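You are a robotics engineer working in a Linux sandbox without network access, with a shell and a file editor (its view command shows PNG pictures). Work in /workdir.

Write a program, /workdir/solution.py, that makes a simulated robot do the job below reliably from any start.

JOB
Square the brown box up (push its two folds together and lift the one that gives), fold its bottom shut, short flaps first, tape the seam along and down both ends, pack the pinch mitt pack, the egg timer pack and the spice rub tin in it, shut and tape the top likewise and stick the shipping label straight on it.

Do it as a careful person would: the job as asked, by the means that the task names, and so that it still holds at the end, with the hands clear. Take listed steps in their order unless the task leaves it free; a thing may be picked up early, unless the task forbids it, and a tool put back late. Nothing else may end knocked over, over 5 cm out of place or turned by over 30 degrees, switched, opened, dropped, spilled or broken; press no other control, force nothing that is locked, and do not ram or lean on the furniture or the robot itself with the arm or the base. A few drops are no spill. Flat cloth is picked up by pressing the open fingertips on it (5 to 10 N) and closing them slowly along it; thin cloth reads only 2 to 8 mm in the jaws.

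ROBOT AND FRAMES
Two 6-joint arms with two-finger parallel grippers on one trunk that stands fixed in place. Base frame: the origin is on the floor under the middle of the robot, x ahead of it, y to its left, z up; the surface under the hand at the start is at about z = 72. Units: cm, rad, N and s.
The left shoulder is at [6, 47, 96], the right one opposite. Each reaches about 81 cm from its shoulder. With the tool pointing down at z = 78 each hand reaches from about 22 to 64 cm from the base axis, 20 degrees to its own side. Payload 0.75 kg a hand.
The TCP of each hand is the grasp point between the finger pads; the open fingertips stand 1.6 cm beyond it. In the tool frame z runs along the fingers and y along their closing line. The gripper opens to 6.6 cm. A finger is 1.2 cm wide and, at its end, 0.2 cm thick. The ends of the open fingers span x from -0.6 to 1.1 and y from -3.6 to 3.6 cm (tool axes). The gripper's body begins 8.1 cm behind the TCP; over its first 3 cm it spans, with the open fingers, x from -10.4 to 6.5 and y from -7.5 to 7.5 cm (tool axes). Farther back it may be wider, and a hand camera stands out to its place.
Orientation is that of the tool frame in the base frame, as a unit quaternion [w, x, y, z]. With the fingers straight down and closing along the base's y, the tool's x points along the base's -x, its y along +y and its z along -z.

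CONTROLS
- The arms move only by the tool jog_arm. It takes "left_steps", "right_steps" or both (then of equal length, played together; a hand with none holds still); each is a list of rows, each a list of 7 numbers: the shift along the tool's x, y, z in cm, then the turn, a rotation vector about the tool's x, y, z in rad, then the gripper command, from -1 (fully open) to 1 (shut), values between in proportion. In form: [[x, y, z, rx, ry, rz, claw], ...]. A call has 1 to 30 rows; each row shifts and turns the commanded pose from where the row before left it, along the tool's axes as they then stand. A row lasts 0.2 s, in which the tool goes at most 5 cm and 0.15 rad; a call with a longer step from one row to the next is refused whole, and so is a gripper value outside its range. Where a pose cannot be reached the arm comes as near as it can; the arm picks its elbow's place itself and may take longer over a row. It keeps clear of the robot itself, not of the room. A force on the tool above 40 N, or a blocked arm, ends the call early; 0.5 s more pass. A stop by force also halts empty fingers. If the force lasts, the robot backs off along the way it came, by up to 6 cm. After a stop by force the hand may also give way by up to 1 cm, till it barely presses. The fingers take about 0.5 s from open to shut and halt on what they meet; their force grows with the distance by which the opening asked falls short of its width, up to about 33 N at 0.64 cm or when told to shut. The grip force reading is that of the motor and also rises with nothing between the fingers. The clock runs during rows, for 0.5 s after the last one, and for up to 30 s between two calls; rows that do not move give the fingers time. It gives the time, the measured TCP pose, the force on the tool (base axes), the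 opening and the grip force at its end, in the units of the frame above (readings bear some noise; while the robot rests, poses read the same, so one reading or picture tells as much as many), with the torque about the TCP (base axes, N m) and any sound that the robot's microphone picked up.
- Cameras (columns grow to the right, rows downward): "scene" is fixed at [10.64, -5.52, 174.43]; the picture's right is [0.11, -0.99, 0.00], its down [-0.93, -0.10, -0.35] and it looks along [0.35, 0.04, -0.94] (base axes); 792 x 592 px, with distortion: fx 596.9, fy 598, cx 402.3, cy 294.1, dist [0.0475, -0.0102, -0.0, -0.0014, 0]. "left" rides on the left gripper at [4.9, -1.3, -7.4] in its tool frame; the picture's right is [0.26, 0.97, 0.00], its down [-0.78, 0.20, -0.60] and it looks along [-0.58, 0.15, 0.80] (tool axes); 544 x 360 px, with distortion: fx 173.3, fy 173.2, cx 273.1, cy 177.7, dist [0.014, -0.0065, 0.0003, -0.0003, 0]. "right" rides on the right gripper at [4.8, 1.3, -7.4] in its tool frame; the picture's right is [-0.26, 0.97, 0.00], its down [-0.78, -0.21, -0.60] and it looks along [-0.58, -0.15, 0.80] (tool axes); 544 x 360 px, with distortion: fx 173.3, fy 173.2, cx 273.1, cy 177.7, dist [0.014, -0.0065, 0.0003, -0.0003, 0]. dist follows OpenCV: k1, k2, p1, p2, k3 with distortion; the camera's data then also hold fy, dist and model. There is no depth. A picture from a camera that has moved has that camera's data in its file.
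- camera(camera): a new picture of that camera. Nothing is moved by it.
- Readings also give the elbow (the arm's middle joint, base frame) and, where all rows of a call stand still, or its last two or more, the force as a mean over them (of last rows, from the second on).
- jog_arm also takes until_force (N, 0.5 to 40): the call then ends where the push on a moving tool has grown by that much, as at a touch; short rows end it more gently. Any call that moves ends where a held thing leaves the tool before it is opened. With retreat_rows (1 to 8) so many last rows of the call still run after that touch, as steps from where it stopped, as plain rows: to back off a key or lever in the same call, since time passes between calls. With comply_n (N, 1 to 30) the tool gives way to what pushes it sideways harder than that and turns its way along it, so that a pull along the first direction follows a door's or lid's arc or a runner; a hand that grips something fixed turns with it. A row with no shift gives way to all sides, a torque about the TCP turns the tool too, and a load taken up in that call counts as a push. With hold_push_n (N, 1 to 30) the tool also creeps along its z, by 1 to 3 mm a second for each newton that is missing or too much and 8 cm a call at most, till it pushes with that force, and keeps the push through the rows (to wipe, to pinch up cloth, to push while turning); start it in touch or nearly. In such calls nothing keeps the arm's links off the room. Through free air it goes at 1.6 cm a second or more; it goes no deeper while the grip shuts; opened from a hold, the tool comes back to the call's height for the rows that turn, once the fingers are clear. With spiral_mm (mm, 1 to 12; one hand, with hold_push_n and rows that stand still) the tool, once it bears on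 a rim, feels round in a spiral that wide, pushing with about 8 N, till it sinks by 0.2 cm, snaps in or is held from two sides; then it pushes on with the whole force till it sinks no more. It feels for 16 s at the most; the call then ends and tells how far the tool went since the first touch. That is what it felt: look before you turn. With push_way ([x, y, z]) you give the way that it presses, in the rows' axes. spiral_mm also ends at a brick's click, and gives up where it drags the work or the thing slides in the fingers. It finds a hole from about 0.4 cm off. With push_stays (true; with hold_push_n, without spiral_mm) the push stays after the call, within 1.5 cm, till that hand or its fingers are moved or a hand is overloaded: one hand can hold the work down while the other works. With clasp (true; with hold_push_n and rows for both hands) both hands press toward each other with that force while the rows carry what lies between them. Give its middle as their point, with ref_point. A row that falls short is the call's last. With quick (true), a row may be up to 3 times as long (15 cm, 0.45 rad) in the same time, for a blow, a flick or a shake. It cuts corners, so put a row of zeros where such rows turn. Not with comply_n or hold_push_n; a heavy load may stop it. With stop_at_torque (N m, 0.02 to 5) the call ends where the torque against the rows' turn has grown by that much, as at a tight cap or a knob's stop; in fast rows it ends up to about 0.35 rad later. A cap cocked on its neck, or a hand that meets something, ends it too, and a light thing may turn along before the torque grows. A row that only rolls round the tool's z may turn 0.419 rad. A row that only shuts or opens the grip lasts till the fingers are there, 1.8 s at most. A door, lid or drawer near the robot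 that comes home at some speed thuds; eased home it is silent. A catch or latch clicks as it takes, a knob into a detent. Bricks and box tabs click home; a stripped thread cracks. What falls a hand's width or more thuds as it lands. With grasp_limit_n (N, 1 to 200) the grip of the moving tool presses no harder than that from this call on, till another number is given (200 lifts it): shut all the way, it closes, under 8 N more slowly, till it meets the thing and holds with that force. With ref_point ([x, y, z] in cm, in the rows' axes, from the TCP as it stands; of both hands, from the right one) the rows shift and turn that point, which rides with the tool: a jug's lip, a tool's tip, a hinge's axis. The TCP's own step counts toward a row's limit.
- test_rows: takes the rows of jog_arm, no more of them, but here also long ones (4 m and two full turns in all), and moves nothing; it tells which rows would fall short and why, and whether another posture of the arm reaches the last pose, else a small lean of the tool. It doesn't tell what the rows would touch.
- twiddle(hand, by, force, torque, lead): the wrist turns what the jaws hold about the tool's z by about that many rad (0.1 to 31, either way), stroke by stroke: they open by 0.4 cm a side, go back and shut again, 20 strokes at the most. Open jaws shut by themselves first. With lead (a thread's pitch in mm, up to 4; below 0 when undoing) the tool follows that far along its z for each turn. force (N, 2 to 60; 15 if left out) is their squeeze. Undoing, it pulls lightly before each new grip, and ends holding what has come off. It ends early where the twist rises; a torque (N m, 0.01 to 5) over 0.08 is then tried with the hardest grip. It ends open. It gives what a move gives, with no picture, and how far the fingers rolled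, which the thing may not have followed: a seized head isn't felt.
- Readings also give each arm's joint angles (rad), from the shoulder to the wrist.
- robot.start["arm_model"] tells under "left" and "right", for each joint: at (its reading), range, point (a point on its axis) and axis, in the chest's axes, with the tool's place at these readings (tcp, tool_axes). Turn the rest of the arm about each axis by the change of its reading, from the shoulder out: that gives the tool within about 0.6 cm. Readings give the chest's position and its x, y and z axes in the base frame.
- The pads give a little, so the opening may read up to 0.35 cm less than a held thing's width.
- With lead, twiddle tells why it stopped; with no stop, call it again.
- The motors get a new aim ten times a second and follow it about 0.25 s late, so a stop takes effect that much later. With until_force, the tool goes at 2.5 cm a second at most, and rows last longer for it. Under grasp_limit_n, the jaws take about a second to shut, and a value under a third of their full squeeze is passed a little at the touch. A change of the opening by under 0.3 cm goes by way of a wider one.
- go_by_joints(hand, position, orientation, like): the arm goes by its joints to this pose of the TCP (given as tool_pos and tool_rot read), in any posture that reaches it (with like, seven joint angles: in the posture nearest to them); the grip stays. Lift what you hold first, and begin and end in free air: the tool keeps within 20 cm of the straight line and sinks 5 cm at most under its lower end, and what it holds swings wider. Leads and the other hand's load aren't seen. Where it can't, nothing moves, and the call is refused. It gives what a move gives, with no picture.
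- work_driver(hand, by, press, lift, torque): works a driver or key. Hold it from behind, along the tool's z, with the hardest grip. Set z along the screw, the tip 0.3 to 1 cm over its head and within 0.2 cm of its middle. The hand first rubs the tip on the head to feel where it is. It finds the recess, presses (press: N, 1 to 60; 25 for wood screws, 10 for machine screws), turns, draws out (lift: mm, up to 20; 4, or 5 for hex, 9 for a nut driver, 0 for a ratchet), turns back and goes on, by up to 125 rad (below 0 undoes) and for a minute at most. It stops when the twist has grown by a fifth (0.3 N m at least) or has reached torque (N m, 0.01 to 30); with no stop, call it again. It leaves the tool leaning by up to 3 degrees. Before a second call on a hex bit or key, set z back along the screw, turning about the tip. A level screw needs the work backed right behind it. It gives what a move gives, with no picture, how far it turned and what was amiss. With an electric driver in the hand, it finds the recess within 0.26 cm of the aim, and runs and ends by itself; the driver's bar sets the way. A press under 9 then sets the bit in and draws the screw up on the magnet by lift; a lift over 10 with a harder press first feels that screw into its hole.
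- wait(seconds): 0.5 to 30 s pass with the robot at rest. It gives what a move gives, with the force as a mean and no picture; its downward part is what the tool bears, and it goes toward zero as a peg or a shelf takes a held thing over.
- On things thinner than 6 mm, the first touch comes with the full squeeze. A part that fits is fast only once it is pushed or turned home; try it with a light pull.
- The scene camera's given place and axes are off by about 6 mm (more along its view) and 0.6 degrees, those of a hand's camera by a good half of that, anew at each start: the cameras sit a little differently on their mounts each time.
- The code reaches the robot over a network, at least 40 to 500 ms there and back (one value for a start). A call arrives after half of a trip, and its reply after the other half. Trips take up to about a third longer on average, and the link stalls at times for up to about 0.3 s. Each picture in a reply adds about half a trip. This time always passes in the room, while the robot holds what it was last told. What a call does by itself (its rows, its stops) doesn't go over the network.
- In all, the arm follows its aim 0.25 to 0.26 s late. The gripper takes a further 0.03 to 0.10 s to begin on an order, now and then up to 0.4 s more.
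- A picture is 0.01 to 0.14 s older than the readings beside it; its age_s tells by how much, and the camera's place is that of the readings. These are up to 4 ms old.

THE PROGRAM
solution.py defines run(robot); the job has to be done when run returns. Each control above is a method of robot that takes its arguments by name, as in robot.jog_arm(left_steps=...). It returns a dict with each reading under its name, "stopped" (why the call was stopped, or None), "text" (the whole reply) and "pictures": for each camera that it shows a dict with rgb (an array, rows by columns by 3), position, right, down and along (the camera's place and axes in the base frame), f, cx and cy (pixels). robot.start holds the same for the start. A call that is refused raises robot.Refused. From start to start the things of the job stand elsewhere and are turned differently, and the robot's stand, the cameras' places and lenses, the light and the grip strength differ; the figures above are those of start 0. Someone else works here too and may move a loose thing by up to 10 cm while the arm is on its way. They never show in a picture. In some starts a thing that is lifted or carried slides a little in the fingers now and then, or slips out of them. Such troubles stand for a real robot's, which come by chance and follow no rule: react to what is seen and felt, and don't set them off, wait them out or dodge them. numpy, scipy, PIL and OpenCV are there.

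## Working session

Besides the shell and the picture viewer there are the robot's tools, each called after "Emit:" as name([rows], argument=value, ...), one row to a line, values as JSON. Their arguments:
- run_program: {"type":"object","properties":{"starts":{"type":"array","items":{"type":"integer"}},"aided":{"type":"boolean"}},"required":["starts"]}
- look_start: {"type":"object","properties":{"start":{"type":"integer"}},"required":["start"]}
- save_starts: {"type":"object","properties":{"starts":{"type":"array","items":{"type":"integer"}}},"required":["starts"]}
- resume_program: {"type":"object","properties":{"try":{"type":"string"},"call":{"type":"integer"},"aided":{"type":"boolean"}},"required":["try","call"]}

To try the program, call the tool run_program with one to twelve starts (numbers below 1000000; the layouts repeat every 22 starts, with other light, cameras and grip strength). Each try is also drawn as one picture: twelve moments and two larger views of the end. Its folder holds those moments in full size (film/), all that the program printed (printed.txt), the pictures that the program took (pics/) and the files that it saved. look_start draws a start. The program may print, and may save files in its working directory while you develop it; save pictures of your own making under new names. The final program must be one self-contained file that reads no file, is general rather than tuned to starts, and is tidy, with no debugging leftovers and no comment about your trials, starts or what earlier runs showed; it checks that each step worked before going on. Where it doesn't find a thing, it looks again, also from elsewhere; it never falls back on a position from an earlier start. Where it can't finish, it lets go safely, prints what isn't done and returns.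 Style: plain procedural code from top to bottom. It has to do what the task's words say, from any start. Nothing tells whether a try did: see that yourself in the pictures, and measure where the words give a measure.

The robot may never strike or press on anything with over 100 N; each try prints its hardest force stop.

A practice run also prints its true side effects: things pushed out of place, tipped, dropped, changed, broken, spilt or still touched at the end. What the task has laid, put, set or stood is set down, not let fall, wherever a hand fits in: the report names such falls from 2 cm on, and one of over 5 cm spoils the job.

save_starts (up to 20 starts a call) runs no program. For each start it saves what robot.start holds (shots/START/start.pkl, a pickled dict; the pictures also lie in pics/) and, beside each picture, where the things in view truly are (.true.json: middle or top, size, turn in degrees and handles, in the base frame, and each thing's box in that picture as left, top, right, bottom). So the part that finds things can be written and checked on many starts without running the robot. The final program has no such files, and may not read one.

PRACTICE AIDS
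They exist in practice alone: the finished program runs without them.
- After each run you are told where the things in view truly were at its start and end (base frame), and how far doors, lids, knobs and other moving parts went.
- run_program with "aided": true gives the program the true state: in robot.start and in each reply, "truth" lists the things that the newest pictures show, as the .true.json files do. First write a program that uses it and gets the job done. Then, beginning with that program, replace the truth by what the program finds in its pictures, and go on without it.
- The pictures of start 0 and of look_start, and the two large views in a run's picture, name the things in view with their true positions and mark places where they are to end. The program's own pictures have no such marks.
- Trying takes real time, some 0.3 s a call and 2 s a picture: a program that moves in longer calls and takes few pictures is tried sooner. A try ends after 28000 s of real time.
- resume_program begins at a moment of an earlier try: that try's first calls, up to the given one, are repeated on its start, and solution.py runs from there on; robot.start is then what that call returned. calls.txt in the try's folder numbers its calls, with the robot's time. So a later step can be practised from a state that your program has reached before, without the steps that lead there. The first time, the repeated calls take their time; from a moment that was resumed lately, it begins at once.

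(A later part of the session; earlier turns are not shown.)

```bash
cd /workdir && cat src/10_geo.py src/20_move.py src/25_plan.py
```

```text
import itertools

import cv2
import numpy as np
from scipy.optimize import least_squares
from scipy.spatial.transform import Rotation

HANDS = ('left', 'right')
TABLE = 72.0
UP = np.array([0.0, 0.0, 1.0])
S = {}  # the robot, its last readings, where each hand is aimed, and what has been measured


class Trouble(Exception):
    """A step that could not be done."""


# ---------------------------------------------------------------- geometry

def V(*values):
    return np.array(values, float)


def unit(v):
    v = np.asarray(v, float)
    return v / np.linalg.norm(v)


def cosd(degrees):
    return np.cos(np.radians(degrees))


def sind(degrees):
    return np.sin(np.radians(degrees))


def wrap(angle):
    return (angle + np.pi) % (2 * np.pi) - np.pi


def rot(vector):
    return cv2.Rodrigues(np.asarray(vector, float))[0]


def rotvec(R):
    return Rotation.from_matrix(R).as_rotvec()


def turn(axis, degrees):
    return rot(unit(axis) * np.radians(degrees))


def rz(a):
    c, s = np.cos(a), np.sin(a)
    return np.array([[c, -s, 0], [s, c, 0], [0, 0, 1]])


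def ry(a):
    c, s = np.cos(a), np.sin(a)
    return np.array([[c, 0, s], [0, 1, 0], [-s, 0, c]])


def frame(z, y):
    """Tool axes with the fingers along z, closing as nearly as can be along y."""
    z = unit(z)
    y = unit(y - z * np.dot(y, z))
    return np.column_stack([np.cross(y, z), y, z])


def leaning(toward, degrees):
    """The direction straight down, tilted toward a level direction."""
    return -UP * cosd(degrees) + unit(toward) * sind(degrees)


def at_tip(point, R, y=0.0):
    """The tool pose that puts the fingertips (or the one at this tool y) at a point."""
    return point - R @ V(0.25, y, 1.6), R


def shifted(tool, by):
    return tool[0] + by, tool[1]


# ---------------------------------------------------------------- arm kinematics

SIDE = {'left': -1.0, 'right': 1.0}
UPPER, FORE, HAND, CRANK = 30.59, 30.0, 19.97, 0.1974
Q_LOW = V(-3.0, -1.75, 0.15, -3.0, -1.78, -3.0)
Q_HIGH = V(3.0, 1.18, 3.0, 3.0, 2.14, 3.0)
STIFFNESS = V(60, 280, 320, 80, 300, 9)  # N m per rad


def shoulder(hand):
    return V(6, -47 * SIDE[hand], 96)


def arm_points(hand, q):
    """Elbow, wrist, TCP and tool axes at these joint angles."""
    s = SIDE[hand]
    waist = rz(s * q[0])
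    elbow = shoulder(hand) + waist @ ry(q[1] + CRANK)[:, 2] * UPPER
    forearm = waist @ ry(q[1] + q[2])
    wrist = elbow + forearm[:, 2] * FORE
    R = forearm @ rz(s * q[3]) @ ry(q[4]) @ rz(s * q[5])
    return elbow, wrist, wrist + R[:, 2] * HAND, R


def forward(hand, q):
    return arm_points(hand, q)[2:]


def postures(hand, p, R):
    """Both elbow-up sets of joint angles for a tool pose; none if it is out of reach."""
    s = SIDE[hand]
    w = p - R[:, 2] * HAND - shoulder(hand)
    d = np.linalg.norm(w)
    if not 5 < d < UPPER + FORE - 0.02:
        return []
    heading, lean = np.arctan2(w[1], w[0]), np.arctan2(np.hypot(w[0], w[1]), w[2])
    a = np.arccos((UPPER ** 2 + d * d - FORE ** 2) / (2 * UPPER * d))
    b = np.arccos((FORE ** 2 + d * d - UPPER ** 2) / (2 * FORE * d))
    M = (rz(heading) @ ry(lean + b)).T @ R
    bend = np.arccos(np.clip(M[2, 2], -1, 1))
    u, v = np.arctan2(M[1, 2], M[0, 2]), np.arctan2(M[2, 1], -M[2, 0])
    return [V(s * heading, lean - a - CRANK, a + b + CRANK, s * wrap(u + flip), sign * bend, s * wrap(v + flip))
            for flip, sign in ((0, 1), (np.pi, -1))]


def nearest_posture(hand, p, R, near):
    found = [near + wrap(q - near) for q in postures(hand, p, R)]
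    return min(found, key=lambda q: np.abs(q - near).sum()) if found else None


def allowed(q, margin=0.0):
    return q is not None and bool((q > Q_LOW + margin).all() and (q < Q_HIGH - margin).all())


def true_pose(hand, q, error=None):
    """Where the tool really is at these joint readings. The error: joint offsets, shift, turn, camera mount."""
    error = S['error'][hand] if error is None else error
    p, R = forward(hand, q + error[:6])
    return p + error[6:9], rot(error[9:12]) @ R


def joints_for(hand, tool, near=None):
    """The joint readings that really put the tool at a pose: those next to near, or else all allowed ones."""
    error = S['error'][hand]
    p, R = tool[0] - error[6:9], rot(-error[9:12]) @ tool[1]
    if near is None:
        return [q - error[:6] for q in postures(hand, p, R) if allowed(q - error[:6])]
    q = nearest_posture(hand, p, R, near + error[:6])
    return None if q is None else q - error[:6]


# ---------------------------------------------------------------- motion

def begin(robot):
    S.update({'put back': {}}, robot=robot, reading=robot.start, grip={}, aim={}, sent={}, held={}, weight={}, rips=0,
             drift={hand: np.zeros(6) for hand in HANDS}, bias={hand: np.zeros(6) for hand in HANDS},
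             error={'left': np.zeros(18), 'right': np.zeros(18), 'scene': np.zeros(6)},
             room={'table': [block((60, 0, TABLE - 10), (200, 300, 20))], 'bench': [block((0, 0, 73), (39, 130, 21))],
                   'leaflet': [block((76, -20, 85), (30, 70, 28))]})
    for hand in HANDS:
        take_stock(hand)
        S['grip'][hand] = 6.6


def read_pose(hand):
    w, x, y, z = S['reading'][hand + '_tool_rot']
    return V(*S['reading'][hand + '_tool_pos']), Rotation.from_quat([x, y, z, w]).as_matrix()


def joints(hand):
    """The measured joint angles, refined by the finer reading of the tool's pose."""
    q = np.delete(S['reading'][hand + '_joint angles'], 2)
    fine = nearest_posture(hand, *read_pose(hand), q)
    return fine if fine is not None and np.abs(fine - q).max() < 0.03 else q


def pose(hand):
    return true_pose(hand, joints(hand))


def aim(hand):
    return true_pose(hand, S['aim'][hand])


def tip(hand, y=0.0):
    p, R = pose(hand)
    return p + R @ V(0.25, y, 1.6)


def gap(hand):
    return S['reading'][hand + '_finger_gap']


def force(hand):
    return V(*S['reading'].get(hand + '_mean force', S['reading'][hand + '_ft_force']))


def between(a, b, share):
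    return a[0] + (b[0] - a[0]) * share, a[1] @ rot(rotvec(a[1].T @ b[1]) * share)


def follow(hand, tools, q):
    """Joint angles along a run of tool poses, or None where the arm cannot keep to it."""
    path = []
    for tool in tools:
        new = joints_for(hand, tool, q)
        if not allowed(new) or np.abs(new - q).max() > 0.9:
            return None
        path.append(new)
        q = new
    return path


def straight(start, ways, step, twist):
    """Rows along straight lines through each hand's waypoints; the hands pass their waypoints together."""
    rows, last = {hand: [] for hand in ways}, dict(start)
    for i in range(max(len(way) for way in ways.values())):
        goal = {hand: way[min(i, len(way) - 1)] for hand, way in ways.items()}
        n = max(max(np.linalg.norm(goal[h][0] - last[h][0]) / step,
                    np.linalg.norm(rotvec(last[h][1].T @ goal[h][1])) / twist) for h in ways)
        n = max(1, int(np.ceil(n - 1e-6)))
        for hand in ways:
            rows[hand] += [between(last[hand], goal[hand], k / n) for k in range(1, n + 1)]
        last = goal
    return rows


def give(hand, q, point, push):
    """How far the joints give way when a point (in tool axes) pushes with this force."""
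    def place(q):
        p, R = forward(hand, q)
        return p + R @ point

    return V(*[(place(q + 1e-3 * e) - place(q)) @ push for e in np.eye(6)]) * 10 / STIFFNESS


def pressing(hand, tool, point, push):
    """The pose to aim at so that the tool rests at a pose while a point of it pushes with this force."""
    q = joints_for(hand, tool, S['aim'][hand])
    if q is None:
        raise Trouble('a place is out of the %s hand\'s reach' % hand)
    return true_pose(hand, q + give(hand, q, tool[1].T @ (point - tool[0]), push))


def order_for(hand, q, drift):
    """The pose to command so that the soft joints come to rest at q, against their weight and friction."""
    def energy(q):
        elbow, wrist, p = arm_points(hand, q)[:3]
        return (0.43 * elbow[2] + 0.24 * wrist[2] + 0.26 * p[2]) / 30

    sag = V(0, 1, 0.88, 1, 1, 0) * V(*[energy(q) - energy(q + 1e-3 * e) for e in np.eye(6)]) / 1e-3
    friction = V(0.1, 0.14 + 0.62 * abs(sag[1]), 0.38, 0.15, 0.16, 0.12)
    load = give(hand, q, *S['weight'][hand]) if hand in S['weight'] else 0
    return forward(hand, q + S['bias'][hand] + load + np.radians(friction * drift - sag))


def take_stock(hand, push=np.zeros(3)):
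    """Takes the hand to be aimed where it is, while its fingertips push with this force."""
    S['aim'][hand], S['bias'][hand] = joints(hand), give(hand, joints(hand), V(0, 0, 1.6), push)
    S['sent'][hand] = order_for(hand, S['aim'][hand], S['drift'][hand])


def orders_along(hand, path):
    """The poses to command along a joint path, and the way that each joint last moved."""
    orders, last, drift = [], S['aim'][hand], S['drift'][hand]
    for q in path:
        drift = np.clip(drift + (q - last) / 0.002, -1, 1)
        orders.append((order_for(hand, q, drift), drift))
        last = q
    return orders


def play(paths, rest=1, **options):
    """Runs joint paths as rows of jog_arm. Returns why it stopped early, or None."""
    count = max(len(path) for path in paths.values()) + rest
    paths = {hand: list(path) + [path[-1]] * (count - len(path)) for hand, path in paths.items()}
    orders = {hand: orders_along(hand, path) for hand, path in paths.items()}
    plan, last = [], S['sent']
    for i in range(count):
        goal = {hand: orders[hand][i][0] for hand in paths}
        parts = straight(last, {hand: [goal[hand]] for hand in paths}, 4.95, 0.149)
        plan += [(i, dict(zip(parts, part))) for part in zip(*parts.values())]
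        last = goal
    size = int(np.ceil(len(plan) / np.ceil(len(plan) / 30)))
    for first in range(0, len(plan), size):
        part, rows = plan[first:first + size], {}
        lines = {hand: [S['sent'][hand]] + [goal[hand] for _, goal in part] for hand in paths}
        for hand, line in lines.items():
            claw = float(np.clip(1 - S['grip'][hand] / 3.3, -1, 1))
            rows[hand + '_steps'] = [[*map(float, R0.T @ (p - p0)), *map(float, rotvec(R0.T @ R)), claw]
                                     for (p0, R0), (p, R) in zip(line, line[1:])]
        S['reading'] = S['robot'].jog_arm(**rows, **options)
        S['rips'] += sum(line.count('rip') for line in S['reading']['text'].splitlines() if line.startswith('heard'))
        stopped = S['reading']['stopped']
        if 'out of reach' in S['reading']['text']:
            stopped = stopped or 'fell short'
        for hand, line in lines.items():
            if stopped:
                S['drift'][hand] = np.zeros(6)
                take_stock(hand)
            else:
                S['sent'][hand], S['drift'][hand] = line[-1], orders[hand][part[-1][0]][1]
                S['aim'][hand] = nearest_posture(hand, *forward(hand, paths[hand][part[-1][0]]), joints(hand))
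        if stopped:
            return stopped
    return None


def move(left=None, right=None, step=3.0, twist=0.12, grips=None, rest=1, **options):
    """Moves one hand or both along straight lines to a tool pose, or through a list of them."""
    S['grip'].update(grips or {})
    ways = {hand: way if isinstance(way, list) else [way]
            for hand, way in (('left', left), ('right', right)) if way is not None}
    for hand in grips or {}:
        ways.setdefault(hand, [aim(hand)])
    rows = straight({hand: aim(hand) for hand in ways}, ways, step, twist)
    paths = {hand: follow(hand, rows[hand], S['aim'][hand]) for hand in ways}
    for hand in ways:
        if paths[hand] is None:
            raise Trouble('the %s hand cannot follow its way' % hand)
    stopped = play(paths, rest, **options)
    if stopped and not options:
        raise Trouble('a move was stopped: %s' % stopped)
    return stopped


def set_grip(hand, opening, rest=3, **options):
    S['grip'][hand] = opening
    return play({hand: [S['aim'][hand]]}, rest, **options)


def joint_line(hand, start, goal):
    """Evenly spaced joint angles from start to goal, no row longer than jog_arm takes."""
    fine = [forward(hand, start + (goal - start) * k / 12) for k in range(13)]
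    need = max(max(np.linalg.norm(b[0] - a[0]) / 4.2, np.linalg.norm(rotvec(a[1].T @ b[1])) / 0.135)
               for a, b in zip(fine, fine[1:]))
    n = int(max(12 * need, np.abs(goal - start).max() / 0.2)) + 1
    return [start + (goal - start) * k / n for k in range(1, n + 1)]


def run_joints(hand, path):
    """Runs one hand's joint path; a stretch where the wrist is nearly straight is left to go_by_joints."""
    bends = np.abs([q[4] for q in path])
    straight_wrist = np.flatnonzero(bends < 0.3)
    if not len(straight_wrist):
        return play({hand: path})
    first = straight_wrist[0]
    last = min([i for i in range(first, len(path)) if bends[i] >= 0.3] + [len(path) - 1])
    stopped = play({hand: path[:first] or [S['aim'][hand]]}, rest=0)
    if stopped:
        return stopped
    (p, R), drift = orders_along(hand, path[first:last + 1])[-1]
    S['reading'] = S['robot'].go_by_joints(hand=hand, position=p.tolist(), like=np.insert(path[last], 2, 0).tolist(),
                                           orientation=np.roll(Rotation.from_matrix(R).as_quat(), 1).tolist())
    S['aim'][hand], S['sent'][hand], S['drift'][hand] = path[last], (p, R), drift
    if S['reading']['stopped']:
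        take_stock(hand)
        return S['reading']['stopped']
    return run_joints(hand, path[last + 1:]) if path[last + 1:] else None


def settle(*hands, within=0.2, tries=2):
    """Takes up what is left of the lag of hands that touch nothing."""
    goals = {hand: aim(hand) for hand in hands}
    for _ in range(tries):
        off = [hand for hand, (p, R) in goals.items()
               if np.linalg.norm(p - pose(hand)[0]) > within or np.linalg.norm(rotvec(R @ pose(hand)[1].T)) > 0.015]
        for hand in off:
            take_stock(hand)
        if not off:
            return
        move(**{hand: goals[hand] for hand in off}, step=1.5)


def bear_up(*hands, gain=0.8, reach=3.3):
    """Commands each hand farther on by what its load has held it back, up to a reach that limits the force."""
    for hand in hands:
        q = S['aim'][hand]
        bias = S['bias'][hand] + gain * (q - joints(hand))
        arm = np.linalg.norm((aim(hand)[0] - shoulder(hand))[:2])
        most = V(reach / arm, 0.0, 0.0, 0.02, 0.0, 0.02)
        S['bias'][hand] = np.clip(bias, -most, most)


def relax(*hands):
    for hand in hands:
        S['bias'][hand] = np.zeros(6)


def forget_load(hand):
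    for record in ('held', 'weight', 'put back'):
        S[record].pop(hand, None)


def check_grip(hand, what, least, most):
    if not least < gap(hand) < most:
        raise Trouble('the %s is not properly in the %s hand' % (what, hand))


def touch(hand, by, newtons=6.0, step=0.4):
    """Shifts a hand slowly until it meets something. Tells whether it did."""
    return move(**{hand: shifted(aim(hand), by)}, step=step, until_force=newtons) is not None


# ---------------------------------------------------------------- keeping clear of things

def hand_points(hand, opening):
    """Points on the outside of the gripper, in tool axes."""
    half = opening / 2
    one_side = [(x + (x_base - x) * t, half + thick * t, 1.6 - 7.1 * t) for t in (0, 0.25, 0.5, 0.75, 1)
                for x, x_base in ((-0.35, -2.3), (0.85, 3.3)) for thick in (0, 2.2)]
    one_side += [(-2, 7.5, -8.1), (2, 7.5, -8.1), (-2, 7.5, -11), (2, 7.5, -11), (-2, 3.7, -8.1), (2, 3.7, -8.1),
                (4.5, 3, -10.5), (-10.4, 2.2, -11.8), (-8.5, 2.2, -10), (-6, 2.2, -12), (-7.5, 2.2, -15.5),
                (3, 3, -15), (-3, 3, -15), (3, 3.5, -21), (-3, 3.5, -21)]
    lens = [(x, SIDE[hand] * y, z) for x, y, z in ((6.5, 1.3, -8), (5, 1.3, -6.9), (5.5, 2.6, -8), (5.5, 0, -8))]
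    return np.vstack([one_side, V(*one_side) * V(1, -1, 1), lens])


def arm_cloud(hand, q, opening=None):
    """Points on the gripper, on what it holds and under the forearm."""
    elbow, wrist = arm_points(hand, q)[:2]
    p, R = true_pose(hand, q)
    points = hand_points(hand, S['grip'][hand] if opening is None else opening)
    points = np.vstack([points, S['held'].get(hand, np.zeros((0, 3)))])
    return np.vstack([points @ R.T + p, [elbow + (wrist - elbow) * t - 3.5 * UP for t in (0.3, 0.55, 0.8)]])


def block(middle, size, R=np.eye(3)):
    return V(*middle), R, V(*size) / 2


def clearance(points, blocks):
    """The least distance of any point from any block; below zero where one is inside."""
    least = np.inf
    for middle, R, half in blocks:
        d = np.abs((points - middle) @ R) - half
        least = min(least, (np.linalg.norm(np.maximum(d, 0), axis=1) + np.minimum(d.max(1), 0)).min())
    return least


def room(without=()):
    return [one for name, blocks in S['room'].items() if name not in without for one in blocks]


def other_arm(hand):
    """Blocks around the other hand and its forearm."""
    other = HANDS[hand == 'left']
    elbow, wrist, p, R = arm_points(other, S['aim'][other])
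    blocks = [block(p + R @ V(0.3, 0, -3), (5, S['grip'][other] + 4, 9), R), block(p + R @ V(1.5, 0, -9.5), (9, 15, 4), R),
              block(p + R @ V(-3.5, 0, -13), (14, 6, 6), R), block(p + R @ V(0, 0, -19), (7, 7, 8), R),
              block((elbow + wrist) / 2, (7, 7, 30), frame(wrist - elbow, np.cross(UP, wrist - elbow)))]
    if other in S['held']:
        low, high = S['held'][other].min(0), S['held'][other].max(0)
        blocks.append(block(p + R @ (low + high) / 2, high - low, R))
    return blocks


def path_clearance(hand, path, blocks):
    return clearance(np.vstack([arm_cloud(hand, q) for q in path]), blocks)


def pointing(hand, p, target, roll=0.0):
    """Joint angles that put the tool at p, pointing at a target, with this angle of the last joint."""
    z = unit(target - p)
    for q in sorted(postures(hand, p, frame(z, V(0.3, 1, 0.1))), key=lambda q: abs(q[3])):
        q[5] = roll
        if allowed(q, 0.1):
            return q
    return None


def raised(hand, q, by):
    p, R = true_pose(hand, q)
    back = unit((shoulder(hand) - p) * V(1, 1, 0))
    for draw in (0, 0.5, 1):
        up = joints_for(hand, (p + (UP + draw * back) * by, R), q)
        if allowed(up):
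            return up
    return q


def ease(hand, way, blocks=(), opening=None):
    """How easily an arm follows a list of tool poses (below 0: not at all), and from which joint angles."""
    rows = [way[0]] + straight({hand: way[0]}, {hand: way}, 3.0, 0.12)[hand]
    best = (-np.inf, None)
    for q in joints_for(hand, way[0]):
        path = follow(hand, rows, q)
        if path is not None:
            path = np.array(path)
            spare = np.minimum(path - Q_LOW, Q_HIGH - path).min(0)
            score = min(1, np.abs(path[:, 4]).min() / 0.45, spare.min() / 0.2, (path[:, 2].min() - CRANK) / 0.4)
            if blocks:
                score = min(score, clearance(np.vstack([arm_cloud(hand, q, opening) for q in path]), blocks) / 2)
            best = max(best, (score - 0.02 * np.abs(path[:, 3]).mean(), q), key=lambda entry: entry[0])
    return best


def best_option(hand, way_for, options, without=(), opening=None):
    """The ease of the option whose way the arm follows best, that option, and the joint angles to begin from."""
    best, blocks = (0, None, None), room(without)
    for option in options:
        score, q = ease(hand, way_for(option), blocks, opening)
        if score > best[0] + (0.05 if best[2] is not None else 0):
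            best = score, option, q
        if score > 0.9:
            break
    return best


def choose(hand, *plan):
    score, option, q = best_option(hand, *plan)
    note('   choose', hand, (round(score, 2), option))
    if q is None:
        raise Trouble('the %s hand has no way to do the next step' % hand)
    return option, q


def both(way):
    """The arguments of move for a function that gives each hand's way."""
    return {hand: way(hand) for hand in HANDS}


def from_above(tool, height=9):
    return [shifted(tool, UP * height), tool]


def travel(hand, goal, opening=None, without=(), margin=2.5):
    """Takes a hand through free air to a tool pose or to joint angles, by the joints and clear of things."""
    if opening is not None and hand not in S['held']:
        S['grip'][hand] = opening
    start, blocks = S['aim'][hand], room(without) + other_arm(hand)
    goals = joints_for(hand, goal) if isinstance(goal, tuple) else [goal] * (goal is not None)
    if not goals:
        raise Trouble('a place is out of the %s hand\'s reach' % hand)
    end = min(goals, key=lambda q: np.abs(q - start).sum() + abs(q[3]))
    need = min(margin, path_clearance(hand, [start], blocks) - 0.3, path_clearance(hand, [end], blocks) - 0.3)
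    routes = [[]] + [[raised(hand, start, by), raised(hand, end, by)] for by in (5, 10, 18)]
    for x, y, z in ((32, 22, 106), (30, 36, 108)):
        p = V(x, -y * SIDE[hand], z)
        via = pointing(hand, p, p - UP, (start[5] + end[5]) / 2)
        routes += [[via], [raised(hand, start, 10), via, raised(hand, end, 10)]]
    best = (-np.inf, None)
    for route in routes:
        stops = [start] + route + [end]
        path = [q for a, b in zip(stops, stops[1:]) for q in joint_line(hand, a, b)]
        best = max(best, (path_clearance(hand, path, blocks), path), key=lambda entry: entry[0])
        if best[0] >= need:
            break
    if best[0] < min(need, 0.5) - 0.7:
        raise Trouble('the %s hand finds no free way' % hand)
    if run_joints(hand, best[1]) and run_joints(hand, joint_line(hand, S['aim'][hand], end)):
        raise Trouble('the %s hand was stopped on its way' % hand)


def park(hand):
    p = V(30, -34 * SIDE[hand], 104)
    travel(hand, pointing(hand, p, p - UP))
```

```bash
cd /workdir && cat src/30_see.py src/35_things.py src/37_boxsee.py
```

```text
# ---------------------------------------------------------------- cameras

FINGER_PARTS = (((0.1, 0, 1.7), (1.5, 0.3, 1.7), (3.0, 0, -4.3), (2.9, 1.6, -4.3), (-1.4, 0, -5.5), (-0.5, 0, -6.6)),
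                ((3.6, 0, -5.0), (3.3, 2.2, -4.5), (3.4, 2.4, -6.0), (3.0, 0, -6.7), (-0.5, 0, -6.7), (2.8, 2.0, -6.9)))


def project(cam, points):
    d = np.asarray(points, float) - cam['position']
    z = np.maximum(d @ cam['along'], 0.05)
    x, y = np.clip(d @ cam['right'] / z, -6, 6), np.clip(d @ cam['down'] / z, -6, 6)
    k1, k2, p1, p2 = cam['dist'][:4]
    r2 = np.minimum(x * x + y * y, 3.8)
    radial = 1 + k1 * r2 + k2 * r2 * r2
    return np.stack([cam['cx'] + cam['f'] * (x * radial + 2 * p1 * x * y + p2 * (r2 + 2 * x * x)),
                     cam['cy'] + cam['fy'] * (y * radial + p1 * (r2 + 2 * y * y) + 2 * p2 * x * y)], -1)


def rays(cam, pixels):
    K = np.array([[cam['f'], 0, cam['cx']], [0, cam['fy'], cam['cy']], [0, 0, 1.0]])
    flat = cv2.undistortPoints(np.asarray(pixels, float).reshape(-1, 1, 2), K, V(*cam['dist'])).reshape(-1, 2)
    return flat[:, :1] * cam['right'] + flat[:, 1:] * cam['down'] + cam['along']


def on_plane(cam, pixels, point, normal=UP):
    d = rays(cam, pixels)
    return cam['position'] + d * ((point - cam['position']) @ normal / (d @ normal))[:, None]


def sample(image, pixels):
    pixels = np.asarray(pixels, np.float32)
    if pixels.ndim == 2:
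        return sample(image, pixels[None])[0]
    return cv2.remap(image, pixels[..., 0], pixels[..., 1], cv2.INTER_LINEAR)


def nudged(cam, by):
    """The camera shifted by by[:3] and turned by by[3:] about its pivot (for a hand, the TCP)."""
    R = rot(by[3:6])
    return dict(cam, position=cam['pivot'] + by[:3] + R @ (cam['position'] - cam['pivot']),
                right=R @ cam['right'], down=R @ cam['down'], along=R @ cam['along'])


def hand_error(hand, q, error):
    """The shift and turn from a hand camera's given pose to its real one."""
    (p0, R0), (p, R) = forward(hand, q), true_pose(hand, q, error)
    return np.r_[p + R @ error[12:15] - p0, rotvec(R @ rot(error[15:18]) @ R0.T)]


def arm_balls(hand):
    """Middles and radii of balls that cover an arm."""
    elbow, wrist, p, R = arm_points(hand, joints(hand))
    links = ((shoulder(hand), elbow, 4.5), (elbow, wrist, 3.8), (wrist, p - R[:, 2] * 12, 3.8),
             (p + R @ V(0, -6, -9.5), p + R @ V(0, 6, -9.5), 3.2), (p + R @ V(5, 0, -9), p + R @ V(-8, 0, -12.5), 3.6))
    balls = [(a + (b - a) * t, radius) for a, b, radius in links for t in np.linspace(0, 1, 9)]
    return balls + [(p + R @ V(0.3, side * (gap(hand) / 2 + t), 1 - 8 * t), 0.9 + 2 * t)
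                    for side in (-1, 1) for t in np.linspace(0, 1, 8)]


def prepared(name, picture):
    """A picture with its colour planes, what the arms leave free of it, and its corrected camera."""
    cam = {key: picture[key] for key in ('rgb', 'position', 'right', 'down', 'along', 'f', 'fy', 'cx', 'cy', 'dist')}
    cam['soft'] = cv2.GaussianBlur(picture['rgb'].astype(np.float32), (0, 0), 0.7)
    cam['hsv'] = cv2.cvtColor(cam['soft'] / 255, cv2.COLOR_RGB2HSV)
    free = np.ones(cam['rgb'].shape[:2], np.uint8)
    for middle, radius in [ball for hand in HANDS if hand != name for ball in arm_balls(hand)]:
        depth = (middle - cam['position']) @ cam['along']
        if depth > radius:
            cv2.circle(free, project(cam, middle).astype(int).tolist(), int(cam['f'] * radius / depth), 0, -1)
    if name == 'scene':
        cam['pivot'], correction = cam['position'], S['error']['scene']
    else:
        p, R = read_pose(name)
        for side in (-1, 1):
            for part in FINGER_PARTS:
                corners = (V(*part) + V(0, gap(name) / 2, 0)) * V(1, side, 1) @ R.T + p
                cv2.fillConvexPoly(free, cv2.convexHull(project(cam, corners).astype(np.int32)), 0)
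        cam.update(pivot=p, joints=joints(name))
        correction = hand_error(name, cam['joints'], S['error'][name])
    cam['free'] = cv2.erode(free, np.ones((7, 7), np.uint8), borderValue=0).astype(np.float32)
    return dict(nudged(cam, correction), name=name, given=cam, pivot=cam['pivot'] + correction[:3])


def look(name):
    return prepared(name, S['robot'].camera(camera=name)['pictures'][name])


def watch(hand, target, distance=24, heading=None, rises=(65, 50, 80, 35)):
    """Takes a hand to where its camera sees a point well, if it can from this heading (degrees), and takes a picture."""
    if heading is None:
        heading = np.degrees(np.arctan2(*(shoulder(hand) - target)[1::-1]))

    def way(style):
        swing, rise, side = style
        back = rz(np.radians(heading + swing))[:, 0]
        z = leaning(-back, 90 - rise)
        return [(target - z * distance, frame(z, side * np.cross(UP, back)) @ ry(0.27))]

    styles = list(itertools.product((0, 25, -25, 50, -50, 90, -90, 180), rises, (1, -1)))
    travel(hand, best_option(hand, way, styles, (), 6.6)[2], 6.6)
    return look(hand)


def coloured(hues, pale, dark=0.08):
    """A function that tells for each pixel how well it has a hue in this range and is neither paler nor darker."""
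    def tone(cam):
        h, s, v = np.moveaxis(cam['hsv'], -1, 0)
        return ((h - hues[0]) % 360 <= (hues[1] - hues[0]) % 360) * np.clip((s - pale) / 0.1, 0, 1) * (v > dark)
    return tone


def bright(cam):
    return np.clip(np.log(cam['hsv'][..., 2] + 0.02) / 1.6 + 1, 0, 1)


def dim(cam):
    return 1 - bright(cam)


RED, BLUE, GREEN = coloured((340, 19), 0.18), coloured((185, 230), 0.16), coloured((65, 160), 0.14)
CARD, LIT_CARD, ORANGE = coloured((20, 52), 0.19, 0.16), coloured((20, 52), 0.19, 0.45), coloured((20, 45), 0.5, 0.2)


def edge_points(edges, spacing=0.6):
    """Points along edges (start, end, further directions), with each one's tangent and those directions."""
    rows = []
    for a, b, *directions in edges:
        a, b = V(*a), V(*b)
        n = max(1, round(np.linalg.norm(b - a) / spacing))
        rows += [(a + (b - a) * t, unit(b - a), *directions) for t in (np.arange(n) + 0.5) / n]
    return np.array(rows).transpose(1, 0, 2)


def rectangle(x0, x1, y0, y1):
    return V((x0, y0, 0), (x1, y0, 0), (x1, y1, 0), (x0, y1, 0))


def circle(middle, radius):
    return V(*[(middle[0] + radius * cosd(a), middle[1] + radius * sind(a), 0) for a in range(0, 360, 15)])


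def prism(ring, low, high, spacing=0.6):
    """An upright convex solid: its edge points with the normals of the faces that meet there, and its planes."""
    following = np.roll(ring, -1, 0)
    sides = [unit(np.cross(b - a, UP)) for a, b in zip(ring, following)]
    edges = []
    for i, (a, b) in enumerate(zip(ring, following)):
        edges += [(a + UP * low, b + UP * low, sides[i], -UP), (a + UP * high, b + UP * high, sides[i], UP),
                  (a + UP * low, a + UP * high, sides[i - 1], sides[i])]
    return edge_points(edges, spacing), V(*sides, UP, -UP), np.r_[(sides * ring).sum(1), high, -low]


def cuboid(size, spacing=0.6):
    return prism(rectangle(-size[0] / 2, size[0] / 2, -size[1] / 2, size[1] / 2), 0, size[2], spacing)


def sideways(cam, points, tangents, outward):
    """Unit steps outward from an edge, square to the line of sight."""
    step = np.cross(points - cam['position'], tangents)
    return step * (np.sign((step * outward).sum(1)) / (np.linalg.norm(step, axis=1) + 1e-9))[:, None]


def pierced(part, origin, ways, farthest):
    """Which of the rays from an origin meet a placed solid within so many times their length."""
    (_, normals, levels), R, at = part
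    normals = normals @ np.linalg.inv(R)
    speed = ways @ normals.T + 1e-12
    meets = (levels - normals @ (origin - at)) / speed
    enters, leaves = np.where(speed < 0, meets, 0).max(1), np.where(speed > 0, meets, np.inf).min(1)
    return enters < np.minimum(leaves, farthest)


def outline(parts, screens=()):
    """The shape of placed solids (solid, axes, place) of one colour: their joint outline, where no screen hides it."""
    points = np.vstack([solid[0][0] @ R.T + at for solid, R, at in parts])
    tangents, first, second = np.concatenate([solid[0][1:] @ R.T for solid, R, _ in parts], 1)

    def seen_by(cam):
        view = points - cam['position']
        seen = (first * view).sum(1) * (second * view).sum(1) < 0
        beside = view + 0.4 * sideways(cam, points, tangents, first + second)
        for part in parts:
            seen &= ~pierced(part, cam['position'], beside, np.inf)
        for part in screens:
            seen &= ~pierced(part, cam['position'], view, 0.99)
        return seen

    return points, tangents, first + second, seen_by


def rim(solid, R, at):
    """The shape of those top edges of a placed solid whose side faces a camera sees."""
    points, tangents, sides, _ = solid[0][:, solid[0][3, :, 2] == 1] @ R.T
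    points = points + at
    return points, tangents, R[:, 2] - sides, lambda cam: (sides * (points - cam['position'])).sum(1) < -2


def joined(*shapes):
    return (*[np.vstack(group) for group in list(zip(*shapes))[:3]], lambda cam: np.hstack([shape[3](cam) for shape in shapes]))


def drawn(edges, R, at):
    """The shape of placed edges that are never hidden."""
    points, tangents, outward = edges @ R.T
    return points + at, tangents, outward, lambda cam: np.ones(len(points), bool)


def ring_edges(ring):
    return [(a, b, unit(np.cross(b - a, UP))) for a, b in zip(ring, np.roll(ring, -1, 0))]


def search(cams, shape, tone, start, span, turns, step=1.0, enough=1.0):
    """Tries a shape at places (x, y, heading, ...) round a start. Returns the one where a tone differs most across its edges.

    No edge counts for more than a difference that is enough.
    """
    xs, ys = (np.arange(-np.ceil(half / step), np.ceil(half / step) + 1) * step for half in np.broadcast_to(span, 2))
    shifts = V(*[(x, y, 0) for x in xs for y in ys])
    images = [np.dstack([tone(cam), cam['free']]).astype(np.float32) for cam in cams]
    best = (-np.inf, None)
    for by in turns:
        numbers = start + np.eye(len(start))[2] * by
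        points, tangents, outward, seen_by = shape(numbers)
        score = -1e-4 * np.linalg.norm(shifts, axis=1)
        for cam, image in zip(cams, images):
            use = np.flatnonzero(seen_by(cam) & ((points - cam['position']) @ cam['along'] > 2))
            use = use[::max(1, round(len(use) / 50))]
            if len(use):
                out = sideways(cam, points[use], tangents[use], outward[use]) * step * 0.8
                inner, outer = (sample(image, project(cam, shifts[:, None] + points[use] + side)) for side in (-out, out))
                score = score + (np.clip(inner[..., 0] - outer[..., 0], -enough, enough) * inner[..., 1] * outer[..., 1]).mean(1)
        numbers[:2] += shifts[score.argmax(), :2]
        best = max(best, (score.max(), numbers), key=lambda entry: entry[0])
    return best[1]


def contrast(cams, shape, tone, step=0.6):
    """How much more of a tone there is inside a shape's edges than outside, where they show; 0 if too little shows."""
    points, tangents, outward, seen_by = shape
    total = weight = 0.0
    for cam in cams:
        image, out = np.dstack([tone(cam), cam['free']]).astype(np.float32), sideways(cam, points, tangents, outward) * step
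        inner, outer = (sample(image, project(cam, points + side)) for side in (-out, out))
        shows = inner[:, 1] * outer[:, 1] / max(1, seen_by(cam).sum()) * seen_by(cam)
        total, weight = total + shows @ (inner[:, 0] - outer[:, 0]), weight + shows.sum()
    return total / max(weight, 0.4)


def find_edges(cam, points, tangents, outward, reach, inside, free):
    """Beside each projected point, the nearest strong edge that has the right colour on its inner side."""
    centre = project(cam, points)
    along = project(cam, points + 0.1 * tangents) - centre
    normal = np.stack([along[:, 1], -along[:, 0]], 1) / (np.linalg.norm(along, axis=1)[:, None] + 1e-9)
    normal *= np.sign(((project(cam, points + 0.1 * outward) - centre) * normal).sum(1) + 1e-9)[:, None]
    offsets = np.linspace(-reach, reach, int(min(8 * reach, 80)) + 1)
    line = centre[:, None] + offsets[None, :, None] * normal[:, None]
    step = 0.7 * normal[:, None]
    strength = np.linalg.norm(sample(cam['soft'], line + step) - sample(cam['soft'], line - step), axis=2)
    score = np.minimum(strength, 54 + 0.1 * strength) * np.exp(-0.5 * (offsets / reach) ** 2)
    score *= sample(inside, line - 2.5 * normal[:, None]) * sample(free, line)
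    best = score.argmax(1)
    return line[np.arange(len(best)), best], normal, score.max(1) > 12, sample(free, centre) > 0.5


def fit_edges(cams, shape, start, spread, inside, reaches, slack=(0.25, 0.006)):
    """Fits a shape's numbers, and a small error of each camera, to the edges in the pictures.

    shape(numbers) gives edge points, tangents and outward directions, and a function that tells which of
    them a camera can see. Returns the numbers, the cameras' errors, the count and the share of the
    visible points that lie on an edge, and the information matrix.
    """
    n = len(start)
    x0 = np.r_[start, np.zeros(6 * len(cams))]
    weight = 1 / np.r_[spread, np.tile(np.repeat(slack, 3), len(cams))]
    masks, x = [(inside(cam).astype(np.float32), cam['free']) for cam in cams], x0.copy()

    def posed(x):
        return [nudged(cam, x[n + 6 * i:n + 6 * i + 6]) for i, cam in enumerate(cams)]

    for reach in reaches:
        points, tangents, outward, seen_by = shape(x[:n])
        found, visible = [], 0
        for cam, mask in zip(posed(x), masks):
            target, normal, good, free = find_edges(cam, points, tangents, outward, reach, *mask)
            seen = seen_by(cam) & ((points - cam['position']) @ cam['along'] > 2)
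            found.append((good & seen, target[good & seen], normal[good & seen]))
            visible += (seen & free).sum()

        def misses(x):
            points = shape(x[:n])[0]
            return np.concatenate([((project(cam, points[use]) - target) * normal).sum(1)
                                   for cam, (use, target, normal) in zip(posed(x), found)])

        scale = max(0.5, reach / 4)
        miss = misses(x)
        J = np.column_stack([(misses(x + 1e-4 * e) - miss) / 1e-4 for e in np.eye(len(x))])
        dx = np.zeros(len(x))
        for _ in range(8):
            w = 1 / (1 + ((miss + J @ dx) / scale) ** 2) / (2 * scale) ** 2
            information = J.T @ (J * w[:, None]) + np.diag(weight ** 2)
            dx = -np.linalg.solve(information, J.T @ (w * miss) + weight ** 2 * (x - x0))
        x = x + dx
    hits = int((np.abs(misses(x)) < 1.0).sum())
    return x[:n], x[n:].reshape(-1, 6), hits, hits / max(visible, 1), information




# ---------------------------------------------------------------- finding things
# A place is x, y and a heading; that of a thing to pack also has the height of its foot.

SIZES = {'spice rub tin': V(5.6, 5.6, 4.0), 'egg timer pack': V(7.5, 5.0, 3.6), 'pinch mitt pack': V(10.5, 5.2, 4.0)}
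TONES = {'spice rub tin': GREEN, 'egg timer pack': BLUE, 'pinch mitt pack': RED}
SOLIDS = {name: prism(circle((0, 0), 2.7), 0, 2.7) if 'tin' in name else cuboid(size, 0.4) for name, size in SIZES.items()}
TIN_TOP, TIN_LID = edge_points(ring_edges(circle((0, 0), 2.55)), 0.3), prism(circle((0, 0), 2.65), 2.75, 4)
TRAY, LABEL_HEIGHT = V(17, 29, 0.8), 7.55
TRAY_SOLID, FEEDER_SOLID = cuboid(TRAY, 1), prism(rectangle(-2.3, 8.4, -5.9, 5.9), 0, 7.4)
LABEL_EDGES = edge_points(ring_edges(rectangle(-5.7, 5.7, -3.8, 3.8)), 0.4)
# The leaflet's board leans back; its drawings are (across, up, half width, half height).
LEAFLET_LEAN = 62
DRAWINGS = edge_points([edge for x, y, a, b in ((-15, 22.3, 2.8, 2), (-5, 23, 3, 3), (5, 23, 2.7, 3), (15, 23.3, 3.2, 2.8),
                                                (-15, 14, 3.6, 3), (-5, 14.3, 4.4, 2.7), (5, 13.3, 3.8, 2.4),
                                                (-10, 5.2, 4.7, 2.9), (10, 4.8, 5, 3.5))
                        for edge in ring_edges(rectangle(x - a, x + a, y - b, y + b))], 4)
# The gun's axes: u from the handle to the head, v to the left and w up, as it lies on the table.
ROLLER, ROLL, GUN_HEIGHT = V(14.15, -5.05, 0), V(3.6, 0.8, 0), 2.9
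HANDLE, HUB = prism(rectangle(-15.3, -2.3, -2.8, -0.6), -1.3, 1.35, 0.4), prism(circle(ROLL, 3.8), 2.5, 2.55)
TAPE_ROLL = prism(circle(ROLL, 5.5), -2.3, 2.5)
TAPE_END = prism(np.vstack([circle(ROLLER, 1.25)[[14, 16, 18, 21, 0, 3]], [(7.3, 4.8, 0)]]), -2.3, 2.5, 0.4)


def standing(place, height=0.0):
    """The axes and the foot of something at a place, so high above the table."""
    return rz(place[2]), V(place[0], place[1], TABLE + height)


def thing_shape(name, creases=True):
    def shape(place):
        R, at = standing(place, place[3] - TABLE)
        tin = 'tin' in name
        return joined(outline([(SOLIDS[name], R, at)], [(TIN_LID, R, at)] * tin),
                      *[rim(SOLIDS[name], R, at)] * creases, *[drawn(TIN_TOP, R, at + UP * 4)] * tin)
    return shape


def tray_shape(place):
    return outline([(TRAY_SOLID, *standing(place))])


def label_shape(place):
    return drawn(LABEL_EDGES, *standing(place, LABEL_HEIGHT))


def feeder_shape(place):
    """The dark feeder round the label at this place."""
    R, at = standing(place)
    backed = LABEL_EDGES[:, LABEL_EDGES[0, :, 0] > -2] * V(1, 1, -1)[:, None, None]
    return joined(outline([(FEEDER_SOLID, R, at)]), drawn(backed, R, at + UP * LABEL_HEIGHT))


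def leaflet_axes(place):
    return rz(place[2]) @ turn((1, 0, 0), LEAFLET_LEAN)


def leaflet_shape(place):
    return drawn(DRAWINGS, leaflet_axes(place), standing(place)[1])


def gun_shape(place):
    stand = standing(place, GUN_HEIGHT)
    return outline([(HANDLE, *stand), (HUB, *stand)], [(TAPE_ROLL, *stand)])


def turns(most, step):
    """Turns in radians of up to so many degrees either way."""
    return np.radians(np.arange(-most, most + 0.1, step))


def refined(cams, shape, tone, start, spread=(1, 1, 0.1), around=0.0):
    """Fits a shape from a start and from places around it. Returns the best numbers and how well they match, 0 to 1."""
    starts = [start] + [start + np.eye(len(start))[i] * by for i in (0, 1) for by in (-around, around) if around]
    fits = [fit_edges(cams, shape, one, spread, lambda cam: 0.3 + 0.7 * tone(cam), (6, 4, 3, 2, 2)) for one in starts]
    numbers, _, hits, share, _ = max(fits, key=lambda fit: fit[2])
    return numbers, share * min(1, hits / 40)


def find_thing(cams, near, span, name):
    plain, is_round = thing_shape(name, False), 'tin' in name
    place = search(cams, plain, TONES[name], near, span, turns(0 if is_round else 80, 20), 1.4)
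    place = search(cams, plain, TONES[name], place, 2, turns(0 if is_round else 15, 5), 0.5)
    place, match = refined(cams, thing_shape(name), TONES[name], place, (1, 1, 0.1, 0.1), 0.8)
    told(name, place, match, contrast(cams, plain(place), TONES[name]))
    return place if match > 0.45 and contrast(cams, plain(place), TONES[name]) > 0.25 else None


def find_tray(cams, near, span):
    place, match = refined(cams, tray_shape, dim, search(cams, tray_shape, dim, near, span, turns(87, 6), enough=0.12))
    told('tray', place, match, contrast(cams, tray_shape(place), dim, 1))
    return place if match > 0.45 and contrast(cams, tray_shape(place), dim, 1) > 0.08 else None


def find_label(cams, near, span):
    place = search(cams, feeder_shape, dim, near, span, turns(54, 9), 1.2)
    place, match = refined(cams, label_shape, bright, search(cams, label_shape, bright, place, 1.5, turns(9, 3), 0.4), around=0.6)
    told('label', place, match, contrast(cams, label_shape(place), bright))
    return place if match > 0.55 and contrast(cams, label_shape(place), bright) > 0.15 else None


def find_gun(cams, near, span):
    place, match = refined(cams, gun_shape, RED, search(cams, gun_shape, RED, near, span, turns(60, 6)))
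    told('gun', place, match, contrast(cams, gun_shape(place), RED))
    return place if match > 0.45 and contrast(cams, gun_shape(place), RED) > 0.45 else None


def find_leaflet(cams, near, span):
    place = search(cams, leaflet_shape, dim, near, span, turns(28, 4), 1.5)
    place = search(cams, leaflet_shape, dim, place, 2, turns(4, 1), 0.8)
    told('leaflet', place, 0, contrast(cams, leaflet_shape(place), dim))
    return place if contrast(cams, leaflet_shape(place), dim) > 0.09 else None


def look_for(what, hand, find, near, span, *more, distance=22):
    """Finds a thing with a hand's camera; if it is not where expected, with the scene camera's help or from elsewhere."""
    for shift in (0, 0, 12, -12):
        target = V(near[0], near[1] + shift, TABLE + 3)
        place = find([watch(hand, target, distance + abs(shift) / 2)], near, np.add(span, abs(shift)), *more)
        if place is not None:
            return place
        hint = find([look('scene')], near, np.add(span, 15), *more)
        near, distance = near if hint is None else hint, distance + 2
    raise Trouble('the %s is not to be seen' % what)


def hover_over(what, hand, approach, find, place, *more):
    """Brings a hand close to a thing, and follows the thing if its camera then shows it elsewhere. Returns its place.

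    approach(place) gives the joint angles and the opening to go to.
    """
    for _ in range(4):
        travel(hand, *approach(place))
        settle(hand)
        seen = find([look(hand)], place, 12, *more)
        if seen is not None and np.hypot(*(seen - place)[:2]) < 1.5 and abs(seen[2] - place[2]) < 0.15:
            return seen
        place = look_for(what, hand, find, place if seen is None else seen, 12, *more)
    raise Trouble('the %s is not where the hand expects it' % what)


def note_thing(name, place):
    S[name] = place
    S['room'][name] = [block((place[0], place[1], place[3] + SIZES[name][2] / 2), SIZES[name], rz(place[2]))]


def note_gun(place):
    S['gun'] = place
    G, middle = standing(place, GUN_HEIGHT)
    S['room']['gun'] = [block(middle + G @ ROLL, (11, 4.6, 5.8), G @ rz(angle)) for angle in np.radians((0, 45, 90, 135))]
    S['room']['gun'] += [block(middle + G @ V(-8.5, -1.7, -0.7), (13.6, 2.4, 4.4), G), block(middle + G @ V(11, -3, 0), (9, 6.6, 5.8), G)]


def note_label(place):
    S['label'] = place
    R, at = standing(place, 3.75)
    S['room']['feeder'] = [block(at + R[:, 0] * 3, (10.8, 11.8, 7.5), R)]
    S['room']['label'] = [block(at + UP * 3.8, (11.4, 7.6, 0.2), R)]


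# ---------------------------------------------------------------- finding the opened box
# Its numbers: its place, its skew, and how far the two short and the two long flaps of its open end are folded.

LONG, WIDE, HIGH, FLAP = 12.4, 8.4, 5.05, 8.2  # half the outer length, width and wall height; a flap's length
WALLS = prism(V((12, -8.4, 0), (12.4, -8, 0), (12.4, 8, 0), (12, 8.4, 0), (-12, 8.4, 0), (-12.4, 8, 0), (-12.4, -8, 0),
                (-12, -8.4, 0)), -HIGH, HIGH, 0.9)
SHORT_FLAP, LONG_FLAP = (prism(rectangle(0, 0.4, -half, half), 0, 8.1, 0.9) for half in (7.7, 11.7))
HINGES = ((SHORT_FLAP, np.pi, 12, 4.68), (SHORT_FLAP, 0, 12, 4.68), (LONG_FLAP, np.pi / 2, 8, HIGH), (LONG_FLAP, -np.pi / 2, 8, HIGH))
# How the box is turned, how high its middle is, and how far the flaps of its other end are folded.
STANCES = {'on its side': (turn((1, 0, 0), 90), WIDE, 0), 'upside down': (np.eye(3), HIGH + 8.1, 0),
           'on its end': (turn((0, 1, 0), -90), LONG, 90), 'upright': (np.eye(3), HIGH + 0.4, 90)}


def box_axes(place):
    """The box's middle on the table, its long axis and its cross axis."""
    along = rz(place[2])[:, 0]
    return V(place[0], place[1], TABLE), along, np.cross(UP, along)


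def box_parts(numbers, stance):
    """The walls and the flaps as placed solids."""
    turned, height, shut = STANCES[stance]
    skew = V((1, np.sin(numbers[3]), 0), (0, np.cos(numbers[3]), 0), (0, 0, 1))
    R, at = rz(numbers[2]) @ turned @ skew, V(numbers[0], numbers[1], TABLE + height)
    if stance == 'on its side':
        at += R[:, 1] * 8 - UP * 8
    parts = [(WALLS, R, at)]
    for end, angles in ((R, numbers[4:8]), (R * V(1, 1, -1), np.radians([shut] * 4))):
        for (flap, heading, out, up), angle in zip(HINGES, angles):
            parts.append((flap, end @ rz(heading) @ ry(-angle), at + end @ rz(heading) @ V(out, 0, up)))
    return parts


def box_shape(stance):
    return lambda numbers: outline(box_parts(numbers, stance))


def box_numbers(place, short=0, long=0, skew=0):
    return np.r_[place[:3], np.radians([skew, short, short, long, long])]


def note_box(numbers, stance):
    S['box'], S['stance'] = numbers, stance
    R, at = standing(numbers)
    points = (outline(box_parts(numbers, stance))[0] - at) @ R
    S['room']['box'] = [block(at + R @ (points.min(0) + points.max(0)) / 2, np.ptp(points, axis=0), R)]


def fit_box(cams, numbers, stance, most=24):
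    shape = box_shape(stance)
    numbers = search(cams, shape, CARD, numbers, 12, turns(most, 4), 1.2)
    numbers, match = refined(cams, shape, CARD, numbers, (1, 1, 0.1, 0.06, 0.1, 0.1, 0.1, 0.1))
    return match * (0.5 + 0.5 * contrast(cams, shape(numbers), CARD, 1)), numbers, stance


def find_box(*guesses):
    """Looks at the box with all cameras and notes it. Tells which of the guesses (numbers, stance) is right."""
    note_box(*guesses[0])
    for distance, heading, most in ((27, 105, 24), (33, 130, 48)):
        middle = S['room']['box'][0][0]
        cams = [watch(hand, middle, distance, -heading * SIDE[hand]) for hand in HANDS] + [look('scene')]
        fits = [fit_box(cams, *guess, most) for guess in guesses]
        best = int(np.argmax([fit[0] for fit in fits]))
        told('box', fits[best][1], *[fit[0] for fit in fits])
        if fits[best][0] > 0.5:
            note_box(*fits[best][1:])
            return best
    raise Trouble('the box is not to be seen as it should stand')


def check_unmoved(shape, numbers):
    """With the hands about to touch the box, makes sure that it is still where it was seen."""
    cams = [look(name) for name in (*HANDS, 'scene')]
    now = search(cams, shape, CARD, numbers, 11, turns(24, 6), 1.2)
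    before, after = (contrast(cams, shape(one), CARD, 1) for one in (numbers, now))
    note('     unmoved', round(before, 2), round(after, 2), (now - numbers)[:3])
    if before < 0.3 or np.linalg.norm((now - numbers)[:3] * V(1, 1, 12)) > 1.6 and after > before + 0.2:
        raise Trouble('the box has been moved')
```

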